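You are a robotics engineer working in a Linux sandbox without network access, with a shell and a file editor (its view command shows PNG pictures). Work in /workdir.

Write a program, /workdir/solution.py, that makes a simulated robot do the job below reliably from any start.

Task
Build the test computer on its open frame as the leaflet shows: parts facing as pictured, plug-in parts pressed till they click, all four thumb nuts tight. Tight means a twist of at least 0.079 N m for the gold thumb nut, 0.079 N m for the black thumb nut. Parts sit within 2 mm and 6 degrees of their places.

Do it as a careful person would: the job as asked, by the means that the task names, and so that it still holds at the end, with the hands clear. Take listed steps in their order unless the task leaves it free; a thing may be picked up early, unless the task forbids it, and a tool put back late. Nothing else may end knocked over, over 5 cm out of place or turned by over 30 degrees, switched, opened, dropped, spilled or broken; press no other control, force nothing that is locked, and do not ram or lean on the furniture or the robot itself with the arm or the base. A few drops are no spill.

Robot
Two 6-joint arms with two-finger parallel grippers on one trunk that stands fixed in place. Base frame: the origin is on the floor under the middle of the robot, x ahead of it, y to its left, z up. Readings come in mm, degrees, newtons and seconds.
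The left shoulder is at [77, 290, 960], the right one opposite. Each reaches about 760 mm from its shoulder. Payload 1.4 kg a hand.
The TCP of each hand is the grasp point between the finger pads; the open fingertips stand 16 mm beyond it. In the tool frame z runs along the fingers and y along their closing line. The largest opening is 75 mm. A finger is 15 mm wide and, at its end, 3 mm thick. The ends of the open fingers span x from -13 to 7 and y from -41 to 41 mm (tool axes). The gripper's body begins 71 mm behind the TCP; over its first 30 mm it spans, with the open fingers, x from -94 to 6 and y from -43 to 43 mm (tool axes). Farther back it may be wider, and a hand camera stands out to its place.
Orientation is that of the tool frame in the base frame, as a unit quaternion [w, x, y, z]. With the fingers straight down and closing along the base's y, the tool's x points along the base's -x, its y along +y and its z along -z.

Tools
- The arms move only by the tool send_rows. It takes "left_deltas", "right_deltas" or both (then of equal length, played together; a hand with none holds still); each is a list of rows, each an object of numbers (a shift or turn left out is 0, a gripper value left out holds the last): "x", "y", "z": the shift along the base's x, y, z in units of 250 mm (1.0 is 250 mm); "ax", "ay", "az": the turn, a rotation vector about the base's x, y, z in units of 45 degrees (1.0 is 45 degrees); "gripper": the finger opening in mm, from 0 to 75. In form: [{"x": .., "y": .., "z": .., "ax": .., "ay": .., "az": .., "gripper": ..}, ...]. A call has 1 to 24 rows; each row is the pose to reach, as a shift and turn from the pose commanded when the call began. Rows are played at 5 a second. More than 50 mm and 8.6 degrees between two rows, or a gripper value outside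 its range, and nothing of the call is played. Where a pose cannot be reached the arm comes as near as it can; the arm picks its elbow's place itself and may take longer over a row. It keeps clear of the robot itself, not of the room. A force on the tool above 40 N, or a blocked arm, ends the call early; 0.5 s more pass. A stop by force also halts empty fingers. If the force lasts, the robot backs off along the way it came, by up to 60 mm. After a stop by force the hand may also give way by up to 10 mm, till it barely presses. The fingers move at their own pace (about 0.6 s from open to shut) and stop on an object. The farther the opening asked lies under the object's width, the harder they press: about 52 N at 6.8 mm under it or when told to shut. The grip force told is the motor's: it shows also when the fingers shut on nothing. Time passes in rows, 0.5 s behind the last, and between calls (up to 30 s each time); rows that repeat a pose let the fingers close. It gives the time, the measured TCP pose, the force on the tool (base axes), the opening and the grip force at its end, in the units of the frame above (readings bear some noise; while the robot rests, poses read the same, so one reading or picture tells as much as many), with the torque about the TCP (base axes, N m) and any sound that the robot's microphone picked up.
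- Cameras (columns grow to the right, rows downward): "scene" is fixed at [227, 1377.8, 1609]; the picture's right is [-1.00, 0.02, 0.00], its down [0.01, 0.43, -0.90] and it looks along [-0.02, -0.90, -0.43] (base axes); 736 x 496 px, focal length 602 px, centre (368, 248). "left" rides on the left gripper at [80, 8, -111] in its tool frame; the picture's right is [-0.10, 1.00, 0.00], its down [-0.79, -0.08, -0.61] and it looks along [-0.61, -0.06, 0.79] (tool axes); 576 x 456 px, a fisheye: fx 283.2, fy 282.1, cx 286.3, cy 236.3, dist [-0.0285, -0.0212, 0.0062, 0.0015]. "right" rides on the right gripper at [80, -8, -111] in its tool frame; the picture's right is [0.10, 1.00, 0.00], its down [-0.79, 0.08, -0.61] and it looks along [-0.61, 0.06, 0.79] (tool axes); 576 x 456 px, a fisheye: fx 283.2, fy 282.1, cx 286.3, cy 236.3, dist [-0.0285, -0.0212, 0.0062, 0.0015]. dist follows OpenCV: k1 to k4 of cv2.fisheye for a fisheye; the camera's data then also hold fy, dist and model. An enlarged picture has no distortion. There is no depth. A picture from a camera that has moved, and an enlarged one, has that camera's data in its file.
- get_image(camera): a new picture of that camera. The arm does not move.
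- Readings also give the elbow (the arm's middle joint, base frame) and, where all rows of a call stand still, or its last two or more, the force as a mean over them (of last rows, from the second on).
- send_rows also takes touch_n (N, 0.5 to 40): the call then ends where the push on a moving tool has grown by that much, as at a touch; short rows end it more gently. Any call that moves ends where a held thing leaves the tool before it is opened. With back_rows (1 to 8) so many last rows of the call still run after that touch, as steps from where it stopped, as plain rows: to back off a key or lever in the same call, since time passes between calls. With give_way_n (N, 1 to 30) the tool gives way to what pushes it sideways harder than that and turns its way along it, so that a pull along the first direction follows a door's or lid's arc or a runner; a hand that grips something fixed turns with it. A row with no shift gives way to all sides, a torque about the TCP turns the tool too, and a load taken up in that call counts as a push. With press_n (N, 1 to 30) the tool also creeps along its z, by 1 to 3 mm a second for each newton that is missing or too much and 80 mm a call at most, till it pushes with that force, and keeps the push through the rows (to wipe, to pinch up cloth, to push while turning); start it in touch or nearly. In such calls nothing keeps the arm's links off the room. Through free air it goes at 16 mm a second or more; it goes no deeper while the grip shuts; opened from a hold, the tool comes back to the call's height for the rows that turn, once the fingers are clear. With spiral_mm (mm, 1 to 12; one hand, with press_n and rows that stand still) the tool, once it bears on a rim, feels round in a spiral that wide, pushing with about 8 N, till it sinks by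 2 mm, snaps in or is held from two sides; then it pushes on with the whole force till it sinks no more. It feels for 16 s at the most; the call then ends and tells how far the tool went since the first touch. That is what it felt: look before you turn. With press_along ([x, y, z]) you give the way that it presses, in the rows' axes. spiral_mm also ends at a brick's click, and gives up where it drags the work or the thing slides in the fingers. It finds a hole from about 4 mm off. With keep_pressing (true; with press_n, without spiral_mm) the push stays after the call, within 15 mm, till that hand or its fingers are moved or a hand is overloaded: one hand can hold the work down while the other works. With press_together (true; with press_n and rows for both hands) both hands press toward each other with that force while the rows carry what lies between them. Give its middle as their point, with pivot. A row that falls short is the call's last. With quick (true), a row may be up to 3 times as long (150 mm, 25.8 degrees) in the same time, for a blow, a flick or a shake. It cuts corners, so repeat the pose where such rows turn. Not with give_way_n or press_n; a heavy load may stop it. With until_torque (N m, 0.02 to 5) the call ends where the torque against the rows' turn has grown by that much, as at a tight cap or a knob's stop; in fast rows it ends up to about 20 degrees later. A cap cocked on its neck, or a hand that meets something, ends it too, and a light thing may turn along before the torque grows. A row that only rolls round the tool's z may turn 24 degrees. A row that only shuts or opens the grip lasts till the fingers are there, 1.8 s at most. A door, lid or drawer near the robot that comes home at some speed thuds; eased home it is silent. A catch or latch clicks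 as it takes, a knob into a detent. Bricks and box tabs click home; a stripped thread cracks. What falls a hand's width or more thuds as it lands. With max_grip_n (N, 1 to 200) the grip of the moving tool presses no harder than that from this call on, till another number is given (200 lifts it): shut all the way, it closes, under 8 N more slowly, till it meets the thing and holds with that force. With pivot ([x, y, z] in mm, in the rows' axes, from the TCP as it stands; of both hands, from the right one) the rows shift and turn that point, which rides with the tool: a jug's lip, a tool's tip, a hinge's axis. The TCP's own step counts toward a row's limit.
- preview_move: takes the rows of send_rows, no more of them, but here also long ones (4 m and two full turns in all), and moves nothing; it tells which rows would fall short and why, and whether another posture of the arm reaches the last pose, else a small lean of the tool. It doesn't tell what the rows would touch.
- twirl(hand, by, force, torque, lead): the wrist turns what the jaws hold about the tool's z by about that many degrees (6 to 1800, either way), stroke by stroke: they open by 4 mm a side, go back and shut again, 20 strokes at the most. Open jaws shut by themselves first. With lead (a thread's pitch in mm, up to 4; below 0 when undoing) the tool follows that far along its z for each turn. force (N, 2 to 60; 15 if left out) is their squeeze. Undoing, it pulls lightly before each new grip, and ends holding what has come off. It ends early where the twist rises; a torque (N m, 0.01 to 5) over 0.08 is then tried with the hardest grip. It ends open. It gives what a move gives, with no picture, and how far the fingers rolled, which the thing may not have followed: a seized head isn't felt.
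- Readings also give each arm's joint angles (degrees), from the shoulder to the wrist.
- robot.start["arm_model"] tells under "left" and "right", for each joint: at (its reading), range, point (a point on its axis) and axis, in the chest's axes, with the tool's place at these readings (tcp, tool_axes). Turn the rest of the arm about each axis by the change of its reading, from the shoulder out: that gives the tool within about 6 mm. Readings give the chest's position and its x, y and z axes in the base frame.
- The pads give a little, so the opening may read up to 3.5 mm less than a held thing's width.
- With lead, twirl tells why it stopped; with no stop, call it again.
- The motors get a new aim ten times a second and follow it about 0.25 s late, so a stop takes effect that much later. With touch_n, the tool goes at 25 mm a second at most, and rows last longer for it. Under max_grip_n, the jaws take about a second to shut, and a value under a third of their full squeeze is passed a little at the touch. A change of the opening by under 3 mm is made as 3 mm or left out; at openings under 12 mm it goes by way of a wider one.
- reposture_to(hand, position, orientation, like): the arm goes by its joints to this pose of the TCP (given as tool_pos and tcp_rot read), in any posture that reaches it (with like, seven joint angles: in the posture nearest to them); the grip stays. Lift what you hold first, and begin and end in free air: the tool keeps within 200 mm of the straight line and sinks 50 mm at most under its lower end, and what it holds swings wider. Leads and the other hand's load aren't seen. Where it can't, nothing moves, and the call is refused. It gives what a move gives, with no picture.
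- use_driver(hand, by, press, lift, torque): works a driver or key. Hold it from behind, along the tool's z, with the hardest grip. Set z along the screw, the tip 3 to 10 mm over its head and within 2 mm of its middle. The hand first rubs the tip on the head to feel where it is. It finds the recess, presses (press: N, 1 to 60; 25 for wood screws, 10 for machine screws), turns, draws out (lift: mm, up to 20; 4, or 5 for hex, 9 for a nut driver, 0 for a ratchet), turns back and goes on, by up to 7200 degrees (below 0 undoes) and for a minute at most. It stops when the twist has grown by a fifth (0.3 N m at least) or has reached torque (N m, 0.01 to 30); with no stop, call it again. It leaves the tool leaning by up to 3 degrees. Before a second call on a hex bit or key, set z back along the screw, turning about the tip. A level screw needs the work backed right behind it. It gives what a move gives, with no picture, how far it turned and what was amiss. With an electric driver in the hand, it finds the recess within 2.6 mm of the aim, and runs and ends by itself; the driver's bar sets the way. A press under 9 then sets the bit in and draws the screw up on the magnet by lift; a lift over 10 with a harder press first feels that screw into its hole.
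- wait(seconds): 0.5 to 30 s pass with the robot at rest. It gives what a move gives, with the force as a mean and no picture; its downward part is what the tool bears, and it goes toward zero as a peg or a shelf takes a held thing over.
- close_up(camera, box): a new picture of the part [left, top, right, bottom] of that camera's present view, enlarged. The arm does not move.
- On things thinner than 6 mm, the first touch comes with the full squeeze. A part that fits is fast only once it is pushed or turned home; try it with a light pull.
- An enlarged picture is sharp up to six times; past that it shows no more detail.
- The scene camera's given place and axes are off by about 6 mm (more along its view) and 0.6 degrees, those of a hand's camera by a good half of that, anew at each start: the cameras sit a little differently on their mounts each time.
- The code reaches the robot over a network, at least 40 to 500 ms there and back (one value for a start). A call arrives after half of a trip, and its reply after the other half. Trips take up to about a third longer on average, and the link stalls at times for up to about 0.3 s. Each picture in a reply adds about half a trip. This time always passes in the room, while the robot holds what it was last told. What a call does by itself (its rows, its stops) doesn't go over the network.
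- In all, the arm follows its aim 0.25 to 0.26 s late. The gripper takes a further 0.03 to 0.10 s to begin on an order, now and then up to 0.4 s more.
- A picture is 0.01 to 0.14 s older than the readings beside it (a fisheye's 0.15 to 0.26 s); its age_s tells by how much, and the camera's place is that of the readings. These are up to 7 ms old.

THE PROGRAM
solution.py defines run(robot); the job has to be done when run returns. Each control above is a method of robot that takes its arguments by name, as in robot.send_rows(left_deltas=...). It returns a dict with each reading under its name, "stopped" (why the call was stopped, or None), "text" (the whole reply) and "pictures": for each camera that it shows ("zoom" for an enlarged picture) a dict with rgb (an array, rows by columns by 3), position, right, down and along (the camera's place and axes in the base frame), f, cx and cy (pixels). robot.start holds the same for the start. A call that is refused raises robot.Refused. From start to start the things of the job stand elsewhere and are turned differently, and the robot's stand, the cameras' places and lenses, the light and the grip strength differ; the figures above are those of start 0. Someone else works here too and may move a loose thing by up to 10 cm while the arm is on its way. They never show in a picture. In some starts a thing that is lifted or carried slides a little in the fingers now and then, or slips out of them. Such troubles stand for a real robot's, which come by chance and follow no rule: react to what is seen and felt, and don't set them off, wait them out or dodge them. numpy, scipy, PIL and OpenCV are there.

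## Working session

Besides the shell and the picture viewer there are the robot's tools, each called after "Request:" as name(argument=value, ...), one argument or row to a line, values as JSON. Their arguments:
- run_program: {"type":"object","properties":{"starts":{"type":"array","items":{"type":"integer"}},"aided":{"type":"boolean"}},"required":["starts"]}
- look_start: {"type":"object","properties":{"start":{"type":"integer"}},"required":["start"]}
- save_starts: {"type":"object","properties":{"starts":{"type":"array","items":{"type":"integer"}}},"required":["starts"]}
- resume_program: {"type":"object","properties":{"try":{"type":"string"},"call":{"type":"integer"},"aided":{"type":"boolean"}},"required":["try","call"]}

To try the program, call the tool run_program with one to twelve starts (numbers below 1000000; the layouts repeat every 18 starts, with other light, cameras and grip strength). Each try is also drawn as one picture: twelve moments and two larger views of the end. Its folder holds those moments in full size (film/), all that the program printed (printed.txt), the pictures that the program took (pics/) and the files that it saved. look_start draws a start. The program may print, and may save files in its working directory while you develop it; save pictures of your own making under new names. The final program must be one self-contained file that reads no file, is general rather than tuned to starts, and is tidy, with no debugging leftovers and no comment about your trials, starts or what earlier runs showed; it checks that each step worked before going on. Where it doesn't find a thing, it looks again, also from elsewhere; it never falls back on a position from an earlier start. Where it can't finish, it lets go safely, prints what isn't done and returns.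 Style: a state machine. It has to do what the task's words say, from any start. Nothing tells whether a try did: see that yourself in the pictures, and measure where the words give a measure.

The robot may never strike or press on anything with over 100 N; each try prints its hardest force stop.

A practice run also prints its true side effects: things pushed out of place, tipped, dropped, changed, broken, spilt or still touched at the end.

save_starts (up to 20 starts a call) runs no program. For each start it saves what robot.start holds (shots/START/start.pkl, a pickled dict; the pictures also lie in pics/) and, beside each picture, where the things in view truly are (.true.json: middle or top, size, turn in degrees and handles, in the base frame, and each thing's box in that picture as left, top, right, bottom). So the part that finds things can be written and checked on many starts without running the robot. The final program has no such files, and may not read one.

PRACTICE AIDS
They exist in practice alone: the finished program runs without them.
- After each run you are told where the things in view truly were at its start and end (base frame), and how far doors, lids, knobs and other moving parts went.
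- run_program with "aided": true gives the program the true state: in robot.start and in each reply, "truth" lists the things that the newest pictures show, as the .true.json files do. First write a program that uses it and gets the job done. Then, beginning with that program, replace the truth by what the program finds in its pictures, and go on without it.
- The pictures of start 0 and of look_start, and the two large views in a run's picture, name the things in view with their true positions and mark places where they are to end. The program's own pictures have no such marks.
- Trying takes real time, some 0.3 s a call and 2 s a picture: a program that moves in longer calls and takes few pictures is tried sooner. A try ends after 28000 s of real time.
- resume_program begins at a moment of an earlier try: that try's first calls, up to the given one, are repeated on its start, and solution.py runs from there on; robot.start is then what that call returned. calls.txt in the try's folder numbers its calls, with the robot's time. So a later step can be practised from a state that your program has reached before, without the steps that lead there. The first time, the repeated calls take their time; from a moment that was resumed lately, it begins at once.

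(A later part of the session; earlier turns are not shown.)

Request:
run_program(
  starts=[25,28],
)

```text
start 25: the program ran to its end; ended at 3011 s after 1203 calls; force stops 2, the hardest at 44 N; side effects: none; picture: runs/050_start25/film.png
truly, at the start (base frame, mm): open test frame middle [629.0, 186.0, 756.0], turned -81.0 degrees; bare mainboard middle [615.0, 445.0, 776.0], turned -90.0 degrees; desktop processor middle [465.0, 501.0, 758.0], turned -89.0 degrees; contact frame middle [474.0, 408.0, 759.0], turned -88.0 degrees; gold thumb nut middle [471.0, 283.0, 747.0], turned 124.0 degrees; black thumb nut middle [484.0, 239.0, 747.0], turned 176.0 degrees; purple memory module middle [449.0, -60.0, 760.0], turned -90.0 degrees; gold thumb nut middle [392.0, 433.0, 747.0], turned -131.0 degrees; black thumb nut middle [440.0, 205.0, 747.0], turned -49.0 degrees; purple memory module middle [490.0, -60.0, 760.0], turned -90.0 degrees; chipset heat sink middle [412.0, 83.0, 749.0], turned 3.0 degrees; start button module middle [414.0, -208.0, 748.0], turned 95.0 degrees; plug-in power module middle [470.0, -176.0, 763.0], turned -90.0 degrees; tower cooler middle [579.0, -35.0, 774.0], turned -103.0 degrees; cooler fan middle [524.0, -262.0, 755.0], turned -127.0 degrees; slim graphics card middle [615.0, -180.0, 783.0], turned -90.0 degrees
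truly, at the end (base frame, mm): open test frame middle [471.0, 198.0, 756.0], turned -91.0 degrees; bare mainboard middle [472.0, 218.0, 777.0], turned -91.0 degrees; desktop processor middle [487.0, 205.0, 768.0], turned -91.0 degrees; contact frame middle [487.0, 205.0, 772.0], turned 89.0 degrees; gold thumb nut middle [392.0, 142.0, 770.0], turned 81.0 degrees; black thumb nut middle [487.0, 164.0, 783.0], turned 27.0 degrees; purple memory module middle [428.0, 219.0, 781.0], turned -91.0 degrees; gold thumb nut middle [395.0, 298.0, 770.0], turned 84.0 degrees; black thumb nut middle [488.0, 248.0, 783.0], turned -11.0 degrees; purple memory module middle [489.0, -60.0, 760.0], turned -90.0 degrees; chipset heat sink middle [460.0, 271.0, 774.0], turned 179.0 degrees; start button module middle [407.0, 101.0, 762.0], turned -91.0 degrees; plug-in power module middle [465.0, 110.0, 769.0], turned 110.0 degrees; tower cooler middle [566.0, -17.0, 772.0], turned -90.0 degrees; cooler fan middle [524.0, -262.0, 755.0], turned -127.0 degrees; slim graphics card middle [489.0, 301.0, 804.0], turned -91.0 degrees
c0.51 n474 su0.5 tw[-0.2 -0.   0.1  0.   0.1  0. ] @[488.  300.2 777.4]
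398 meas frame         ok  q0.56 s0.58 c0.54 n332 su0.7 tw[ 0.1 -0.2 -0.   0.  -0.   0. ] @[469.3 206.2 740.2]
399 meas card          ok  q0.62 s0.79 c0.49 n572 su1.0 tw[ 0.4  0.3 -0.4  0.4  0.  -0. ] @[488.6 300.8 776.8]
hover [ 1.32 -1.34] 13.39 13.57 [-0.13  0.11  0.2  -0.13  0.15 -0.15]
hover [1.09 0.79] 12.27 12.34 [ 0.08 -0.17  0.33 -0.11 -0.03  0.08]
hover [-0.6   0.27] 11.18 11.44 [-0.07 -0.13  0.04 -0.08 -0.17 -0.17]
lower [ 0.39 -0.22] [7.41 7.51] [ 0.   0.3 -0.9] 
bear 4.0 [-0.67 -0.22] [1.95 2.67] [ 0.8  0.9 -1.1] 
lower [ 0.24 -0.79] [1.85 2.14] [0.1 0.2 1.8] 
bear 6.0 [-0.4   0.55] [1.68 1.9 ] [-0.6 -0.2  3.5] 
bear 12.0 [-1.34  0.82] [0.33 0.88] [-0.1 -0.4  9.3] 
bear 18.0 [-2.16  0.43] [-0.91 -0.02] [ 0.7  0.3 15.1] 
bear 23.0 [-5.17  1.73] [-3.71 -1.81] [-0.9  0.2 18.6] 
bear 27.0 [-7.62  1.96] [-6.   -3.27] [ 0.6  0.  24.4] 
== checkpoint 1182 check card t=2964 real=3858
400 meas frame         ok  q0.59 s0.62 c0.56 n309 su0.3 tw[ 0.2  0.  -0.   0.  -0.  -0. ] @[469.4 206.3 740.2]
401 meas card*         ok  q0.61 s0.74 c0.50 n427 su1.9 tw[-0.6  3.5 -3.3 -6.5 -4.1 -0.1] @[489.3 301.  764.2]
402 meas frame         ok  q0.56 s0.57 c0.55 n328 su1.0 tw[ 0.1 -0.2  0.1  0.1  0.  -0. ] @[469.3 206.1 740.3]
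403 meas card          ok  q0.58 s0.71 c0.47 n556 su3.0 tw[-0.3  0.3  2.   0.2  2.  -0.2] @[487.6 301.5 766.1]
inspect [ 0.25 -0.56] 0.78 4.3
== checkpoint 1185 press card t=2965 real=3863
404 meas frame         ok  q0.57 s0.64 c0.51 n262 su1.7 tw[-1.3  0.7  0.8 -0.   0.2 -0. ] @[467.7 206.8 741. ]
405 meas card          ok  q0.51 s0.54 c0.48 n580 su2.0 tw[ 0.2 -0.  -0.6 -0.   0.2  0.2] @[487.4 301.4 765.5]
press 14.0 [-0.11 -1.33 -0.57] [-0.51  0.55 -0.13] [ 1.2  1.9 14.4] 
press 21.0 [-0.28 -1.71 -1.94] [-0.61  0.33 -0.2 ] [ 1.1  1.9 20.2] 
press 27.0 [-0.6  -2.49 -3.05] [-0.77  0.49 -0.19] [ 0.9  3.1 26.7] 
press 31.0 [-1.88 -2.47 -5.47] [-0.76  0.98 -0.2 ] [ 0.2  4.3 29.3] 
   #1198 send_rows ['heard: snap'] None []
press 35.0 [-1.77 -2.57 -9.93] [-0.84  0.74 -0.19] [-1.8  4.1 32.3] heard: snap
== checkpoint 1200 check card t=3003 real=3910
406 meas frame         ok  q0.57 s0.66 c0.49 n261 su1.8 tw[-0.9 -0.9  1.  -0.1  0.1 -0.1] @[468.1 205.3 741.2]
407 meas card          ok  q0.53 s0.57 c0.50 n591 su1.8 tw[ 0.2 -0.8  0.3  0.2 -0.5  0.4] @[487.6 301.2 763.8]
inspect [ 0.59 -0.69] 0.09 0.88
== checkpoint 1202 finish card t=3005 real=3913
END calls 1203 t 3010.6 real 3916

start 28: the program ran to its end; ended at 3818 s after 1595 calls; force stops 3, the hardest at 52 N; side effects: wpc board nut1 on the floor; picture: runs/050_start28/film.png
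truly, at the start (base frame, mm): open test frame middle [507.0, 146.0, 756.0], turned -88.0 degrees; bare mainboard middle [515.0, 395.0, 776.0], turned -90.0 degrees; desktop processor middle [365.0, 455.0, 758.0], turned -90.0 degrees; contact frame middle [365.0, 360.0, 759.0], turned -90.0 degrees; gold thumb nut middle [434.0, 0.0, 747.0], turned -12.0 degrees; black thumb nut middle [321.0, 263.0, 747.0], turned -99.0 degrees; purple memory module middle [349.0, -110.0, 760.0], turned -90.0 degrees; gold thumb nut middle [364.0, 230.0, 747.0], turned -158.0 degrees; black thumb nut middle [362.0, 23.0, 747.0], turned 85.0 degrees; purple memory module middle [390.0, -110.0, 760.0], turned -90.0 degrees; chipset heat sink middle [312.0, 23.0, 749.0], turned -159.0 degrees; start button module middle [341.0, 128.0, 748.0], turned -52.0 degrees; plug-in power module middle [370.0, -227.0, 763.0], turned -90.0 degrees; tower cooler middle [577.0, -315.0, 767.0], turned 15.0 degrees; cooler fan middle [507.0, -39.0, 784.0], turned -54.0 degrees; slim graphics card middle [515.0, -230.0, 783.0], turned -90.0 degrees
truly, at the end (base frame, mm): open test frame middle [422.0, 165.0, 756.0], turned -88.0 degrees; bare mainboard middle [420.0, 185.0, 777.0], turned -88.0 degrees; desktop processor middle [415.0, 455.0, 746.0], turned 0.0 degrees; contact frame middle [568.0, 205.0, 743.0], turned -145.0 degrees; gold thumb nut middle [424.0, 373.0, 751.0], turned 121.0 degrees; black thumb nut middle [476.0, 407.0, 751.0], turned 173.0 degrees; purple memory module middle [369.0, -59.0, 747.0], turned -90.0 degrees; gold thumb nut middle [234.0, 495.0, 7.0], turned 128.0 degrees; black thumb nut middle [414.0, 404.0, 751.0], turned 133.0 degrees; purple memory module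 middle [402.0, -18.0, 754.0], turned -88.0 degrees; chipset heat sink middle [307.0, -29.0, 750.0], turned 25.0 degrees; start button module middle [424.0, 326.0, 754.0], turned -90.0 degrees; plug-in power module middle [520.0, 395.0, 763.0], turned -90.0 degrees; tower cooler middle [654.0, 462.0, 782.0], turned -90.0 degrees; cooler fan middle [594.0, 93.0, 780.0], turned 0.0 degrees; slim graphics card middle [684.0, -137.0, 749.0], turned -107.0 degrees
=3631 real=3611
Trouble in 'deliver': DROP card at [438. 156. 882.]
== checkpoint 1533 recover card t=3635 real=3616
== checkpoint 1535 search card t=3639 real=3619
310 iden memory        BAD q0.40 s0.34 c0.48 n508 su2.0 tw[ 6.7 -2.2 -3.7 -3.6  3.1 -6.8] @[421.7  13.2 754.9]
311 iden memory        ok  q0.70 s0.70 c0.71 n630 su1.2 tw[ 0.5 -3.4 -2.2 -2.6 -3.9  1.3] @[357.5 -53.2 748.7]
312 iden heat sink     BAD q0.45 s0.40 c0.52 n524 su1.6 tw[ 0.8  1.1 -3.6 -0.2  0.1 12.1] @[311.8 -20.5 736.4]
== checkpoint 1544 search card t=3646 real=3653
313 iden card          ok  q0.61 s0.65 c0.58 n482 su3.9 tw[-18.8  -2.1  -5.8   3.9   3.4  -5. ] @[447.1 174.6 787.7]
314 iden gold nut      BAD q0.34 s0.21 c0.54 n220 su1.2 tw[-1.2 -0.3 -1.   2.7 -3.7  2.2] @[445.  180.8 797.8]
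choose card pick left 8.84 30.1 [ 0.39 -0.89 -0.23] [447.22 174.6  788.09]
== checkpoint 1552 pick card t=3672 real=3679
315 meas card          ok  q0.45 s0.60 c0.33 n278 su6.8 tw[ 0.6  1.5 -6.8 -5.5  6.1  0.6] @[448.2 176.2 783.3]
choose card pick right 20.74 81.4 [ 0.55  0.37 -0.74] [448.25 175.49 786.02]
== checkpoint 1555 pick card t=3690 real=3690
316 meas card          ok  q0.48 s0.44 c0.53 n579 su2.6 tw[ 3.5  0.9  0.1 -0.9 -0.5 -2.4] @[450.2 175.9 786.8]
317 meas card          ok  q0.42 s0.42 c0.43 n571 su2.2 tw[ 0.6 -1.3  0.8 -0.3  0.  -0.2] @[448.8 174.4 787.6]
close_on miss [-1.3   1.4  -1.39]
close_on miss [-2.33  0.35 -0.16]
close_on miss [-0.93  0.87 -0.84]
gripped 66.3 68.0
choose card hand_over left 14.0 32.7 [ 0.85 -0.37 -0.39] [431.99 -66.39 946.19]
== checkpoint 1566 hand_over card t=3725 real=3721
318 meas card          ok  q0.47 s0.43 c0.52 n560 su3.1 tw[ 0.9 -1.4  0.1 -0.2 -0.2 -0.2] @[428.4 -68.1 943.8]
319 meas card          ok  q0.41 s0.64 c0.26 n366 su1.8 tw[-0.2 -0.4 -3.5 -1.1  0.3  0.3] @[428.2 -68.3 940.4]
320 meas card          ok  q0.45 s0.69 c0.30 n240 su1.9 tw[ 1.2 -0.3  0.4 -0.2 -0.8  0.1] @[429.7 -68.9 943.3]
close_on miss [ 1.69  2.47 -0.78]
close_on miss [ 1.63  2.56 -1.18]
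close_on miss [0.38 2.14 0.12]
close_on miss [-1.14  0.55 -0.44]
gripped 18.0 16.7
choose card deliver left 1.05 30.1 [-0.01 -0.   -1.  ] [439.17 267.88 762.99]
== checkpoint 1582 deliver card t=3771 real=3768
RECOVERED card
321 meas card          ok  q0.44 s0.68 c0.29 n212 su1.3 tw[-0.5 -1.3 -0.3 -0.  -0.3  0. ] @[ 735.6 -174.5  832.6]
Trouble in 'deliver': next
== checkpoint 1592 recover card t=3808 real=3814
== checkpoint 1594 finish card t=3812 real=3816
END calls 1595 t 3817.7 real 3819
```

```bash
cd /workdir; head -1 runs/050_start25/printed.txt; grep -E "^Trouble|GIVING|^coax|^inspect|Not |checkpoint.*(check|press)|heard: (thud|pop|crack)" runs/050_start25/printed.txt | cut -c1-170
```

```text
cwd /workdir/runs/050_start25
== checkpoint 203 check mainboard t=400 real=359
inspect [0.22 0.06] -0.69 0.54
== checkpoint 252 check gold nut t=547 real=560
inspect [-0.1  -0.22] 0.06 0.06
== checkpoint 301 check gold nut t=697 real=783
inspect [-0.1   0.07] 0.31 0.31
== checkpoint 324 check processor t=747 real=831
inspect [ 0.28 -0.42] -0.83 -0.62
== checkpoint 345 check contact frame t=790 real=884
inspect [0.6  0.05] 0.31 1.04
== checkpoint 374 check heat sink t=855 real=1009
inspect [0.24 0.11] 1.79 1.91
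== checkpoint 377 press heat sink t=856 real=1014
== checkpoint 390 check heat sink t=891 real=1039
inspect [0.09 0.15] 0.26 0.43
== checkpoint 439 check black nut t=1046 real=1268
inspect [ 0.07 -0.17] -0.41 -0.41
== checkpoint 499 check black nut t=1221 real=1515
inspect [-0.08  0.07] 0.11 0.11
== checkpoint 529 check power module t=1295 real=1654
inspect [-0.24  0.37] 5.98 6.07
== checkpoint 532 press power module t=1296 real=1661
== checkpoint 547 check power module t=1333 real=1726
inspect [0.33 1.17] 7.14 8.66
== checkpoint 549 press power module t=1335 real=1729
== checkpoint 565 check power module t=1368 real=1798
inspect [0.73 0.2 ] 3.69 5.43
== checkpoint 567 press power module t=1369 real=1802
== checkpoint 583 check power module t=1403 real=1859
Trouble in 'check': the power module does not sit right
coax power module drag right -35.79 0.0 [-18.3   10.45   0.  ] [533.37 -32.8  805.42]
Trouble in 'pick': the fingers shut to 62 mm on the power module
Trouble in 'coax': the power module cannot be got hold of
Trouble in 'coax': the power module cannot be got hold of
Trouble in 'coax': the power module cannot be got hold of
!!!! GIVING UP power module
== checkpoint 841 check memory t=2136 real=2850
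inspect [ 0.51 -0.5 ] 0.19 0.7
Trouble in 'pick': the fingers do not get round the memory
Trouble in 'pick': the fingers do not get round the memory
Trouble in 'pick': the fingers do not get round the memory
Trouble in 'pick': the fingers do not get round the memory
Trouble in 'pick': the fingers do not get round the memory
!!!! GIVING UP memory
Trouble in 'pick': the fingers do not get round the cooler
Trouble in 'pick': the fingers do not get round the cooler
Trouble in 'pick': the fingers do not get round the cooler
Trouble in 'pick': the cooler is not between the fingers
Trouble in 'pick': the fingers do not get round the cooler
!!!! GIVING UP cooler
== checkpoint 1038 check button t=2592 real=3309
inspect [0.09 0.13] -0.1 0.01
== checkpoint 1074 check drive t=2700 real=3488
inspect [0.02 0.29] 1.28 1.39
== checkpoint 1077 press drive t=2701 real=3493
== checkpoint 1090 check drive t=2734 real=3536
inspect [-0.01 -0.1 ] 0.06 0.17
Trouble in 'hand_over': the fingers do not get round the card
== checkpoint 1182 check card t=2964 real=3858
inspect [ 0.25 -0.56] 0.78 4.3
== checkpoint 1185 press card t=2965 real=3863
== checkpoint 1200 check card t=3003 real=3910
inspect [ 0.59 -0.69] 0.09 0.88
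```

```bash
cd /workdir && grep -E "^Trouble|GIVING|^coax|RECOV|iden.* ok |^choose .* (pick|hand_over|put_down)" runs/050_start28/printed.txt | cut -c1-150 | sed -E 's/ q[0-9.]+ s[0-9.]+ c[0-9.]+ n[0-9]+ su[0-9.]+ tw\[[^]]*\]//' | sed -E 's/^(choose [a-z ]+ (pick|hand_over|put_down) [a-z]+ [0-9.]+) .*/\1/' | tr '\n' ';' | sed 's/;Trouble/\nTrouble/g' | cut -c1-600
```

```text
008 iden frame         ok  @[510.6 153.2 739.2];010 iden heat sink     ok  @[316.4  29.6 738.7];011 iden button        ok  @[339.3 142.9 745.8];012 iden gold nut      ok  @[438.3   7.2 740.5];013 iden gold nut      ok  @[367.1 235.3 747. ];016 iden black nut     ok  @[366.8  30.9 741.8];026 iden fan           ok  @[512.4 -34.5 782.1];034 iden cooler        ok  @[ 572.6 -270.9  804.4];042 iden black nut     ok  @[323.5 270.3 746.8];choose heat sink pick left 1.32;choose gold nut pick left 1.83;choose black nut pick left 1.97;choose black nut pick right 2.0;choose gold nut pick right 2.97;choose
Trouble in 'deliver': DROP mainboard at [497. 301. 809.];069 iden mainboard     ok  @[474.3 260.7 768.6];choose mainboard pick left 5.46;choose gold nut pick left 2.88
Trouble in 'deliver': DROP gold nut at [361. 410. 791.];080 iden gold nut      ok  @[353.1 412.8 746.6];choose gold nut pick left 7.13
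Trouble in 'deliver': DROP gold nut at [357. 410. 792.];choose gold nut pick right 16.93;choose gold nut put_down right 15.36;choose gold nut pick left 2.95;RECOVERED gold nut
Trouble in 'deliver': next;choose processor pick left 5.71
Trouble in 'deliver': DROP processor at [437. 324. 811.];120 iden processor     ok  @[442.5 319.3 743.7];choose processor pick left 5.78
Trouble in 'deliver': DROP processor at [414. 292. 809.];125 iden processor     ok  @[419.4 333.3 748.2];choose processor pick left 55.97;choose processor hand_over right 50.32;choose processor hand_over left 36.68;RECOVERED processor
Trouble in 'deliver': next;choose contact frame pick left 3.8
Trouble in 'deliver': DROP contact frame at [382. 319. 816.];140 iden contact frame ok  @[386.2 311.  755.4];choose contact frame pick left 5.55
Trouble in 'deliver': DROP contact frame at [401. 269. 808.];144 iden contact frame ok  @[396.4 285.2 763.5];choose contact frame pick left 6.35;RECOVERED contact frame
Trouble in 'deliver': next;choose heat sink pick left 2.58
Trouble in 'deliver': DROP heat sink at [375. 483. 811.];157 iden heat sink     ok  @[388.2 519.5 749.8];choose heat sink pick left 9.62
Trouble in 'deliver': DROP heat sink at [422. 373. 806.];170 iden heat sink     ok  @[419.5 324.4 761.4];choose heat sink pick left 37.76;choose heat sink put_down left 34.85;choose heat sink pick right 18.87
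Trouble in 'pick': the left arm was stopped: out of reach;choose heat sink pick right 19.58
Trouble in 'pick': the left arm was stopped: out of reach;choose heat sink pick left 21.04
Trouble in 'pick': the left arm was stopped: out of reach;choose heat sink pick right 21.87
Trouble in 'pick': the left arm was stopped: out of reach;choose heat sink pick right 22.58
Trouble in 'pick': the left arm was stopped: stopped in row 4 (left hand): the force on the tool passed its limit at 47 N (the readings are from after;!!!! GIVING UP heat sink;choose black nut pick left 2.45
Trouble in 'deliver': DROP black nut at [412. 420. 788.];choose black nut pick right 16.57;choose black nut put_down right 17.3;choose black nut pick left 2.54;RECOVERED black nut
Trouble in 'deliver': next;182 iden black nut     ok  @[481.7 420.  749.7];choose power module pick right 6.39
Trouble in 'deliver': DROP power module at [ 382. -212.  880.];188 iden power module  ok  @[ 397.7 -219.4  756.7];choose power module pick right 23.98;choose power module hand_over left 17.76;RECOVERED power module
Trouble in 'deliver': next;choose memory pick left 2.68
Trouble in 'deliver': DROP memory at [384. -57. 813.];choose memory pick left 2.94
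Trouble in 'deliver': DROP memory at [423.  -7. 805.];203 iden memory        ok  @[430.5  -8.2 752.5];204 iden memory        ok  @[429.2  -5.5 755.6];choose memory pick right 20.3;choose memory pick right 18.66;choose memory pick left 25.01
Trouble in 'coax': the memory cannot be got hold of
Trouble in 'coax': the memory cannot be got hold of
Trouble in 'coax': the memory cannot be got hold of
Trouble in 'coax': the memory cannot be got hold of
Trouble in 'coax': the memory cannot be got hold of;!!!! GIVING UP memory
Trouble in 'coax': the memory cannot be got hold of
Trouble in 'coax': the memory cannot be got hold of
Trouble in 'coax': the memory cannot be got hold of
Trouble in 'coax': the memory cannot be got hold of
Trouble in 'coax': the memory cannot be got hold of
Trouble in 'coax': the memory cannot be got hold of
Trouble in 'coax': the memory cannot be got hold of;!!!! GIVING UP memory;choose cooler pick right 21.97;choose cooler hand_over left 17.12
Trouble in 'deliver': DROP cooler at [442.  34. 911.];223 iden cooler        ok  @[401.9 -26.2 780.2];choose cooler pick right 16.89;choose cooler hand_over left 14.76;RECOVERED cooler
Trouble in 'deliver': next;choose fan pick right 13.75
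Trouble in 'deliver': DROP fan at [509. -54. 835.];239 iden fan           ok  @[510.8 -66.8 789.1];choose fan pick left 6.75;RECOVERED fan
Trouble in 'deliver': next;choose button pick left 19.45;choose button put_down left 17.33;choose button pick left 3.67
Trouble in 'deliver': DROP button at [351. 542. 792.];252 iden button        ok  @[350.2 539.  740.6];choose button pick left 3.68;RECOVERED button
Trouble in 'deliver': next;choose drive pick right 6.12
Trouble in 'deliver': DROP drive at [ 500. -164.  835.]
Trouble in 'deliver': DROP drive at [ 507. -152.  898.];262 iden drive         ok  @[ 577.3 -199.8  745.2];coax drive drag right -36.36 0.0 [ 0.37 20.34  0.  ] [ 577.56 -179.52  744.79];choose drive pick right 26.42
Trouble in 'pick': the drive is not between the fingers;choose drive pick right 29.43
Trouble in 'pick': the drive is not between the fingers;choose drive pick right 32.41
Trouble in 'pick': the drive is not between the fingers;choose drive pick right 33.92
Trouble in 'pick': the drive is not between the fingers;choose drive pick right 37.21
Trouble in 'pick': the drive is not between the fingers;!!!! GIVING UP drive;choose card pick right 18.62;choose card hand_over left 15.04
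Trouble in 'hand_over': the left arm was stopped: out of reach;choose card hand_over left 17.96
Trouble in 'hand_over': the left arm was stopped: out of reach;choose card hand_over left 32.64;choose card hand_over right 20.79;choose card pick right 40.16;choose card put_down right 35.88;choose card pick right 20.21;choose card hand_over left 15.53
Trouble in 'deliver': DROP card at [408.  45. 936.];301 iden card          ok  @[383.4 -21.1 772.8];choose card pick right 18.15;choose card hand_over left 14.0
Trouble in 'deliver': DROP card at [438. 156. 882.];311 iden memory        ok  @[357.5 -53.2 748.7];313 iden card          ok  @[447.1 174.6 787.7];choose card pick left 8.84;choose card pick right 20.74;choose card hand_over left 14.0;RECOVERED card
Trouble in 'deliver': next;
```

```bash
cd /workdir; wc src/*.py; ls runs | tail -8
```

```text
   146    523   4210 src/a_geom.py
    77    585   4068 src/b_kin.py
   490   3042  25907 src/c_vision.py
   211   1495  10753 src/d_models.py
   114    855   7232 src/d_parts.py
   178    808   7728 src/e_world.py
   219   1409  12183 src/f_arm.py
   367   2625  22184 src/g_sight.py
   529   3605  31579 src/h_plan.py
   216   1539  13885 src/h_slide.py
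   658   3533  32869 src/i_skills.py
   201    901   8901 src/j_job.py
  3406  20920 181499 total
046_start0
047_start18
047_start24
048_start24
049_start23
049_start24
050_start25
050_start28
```

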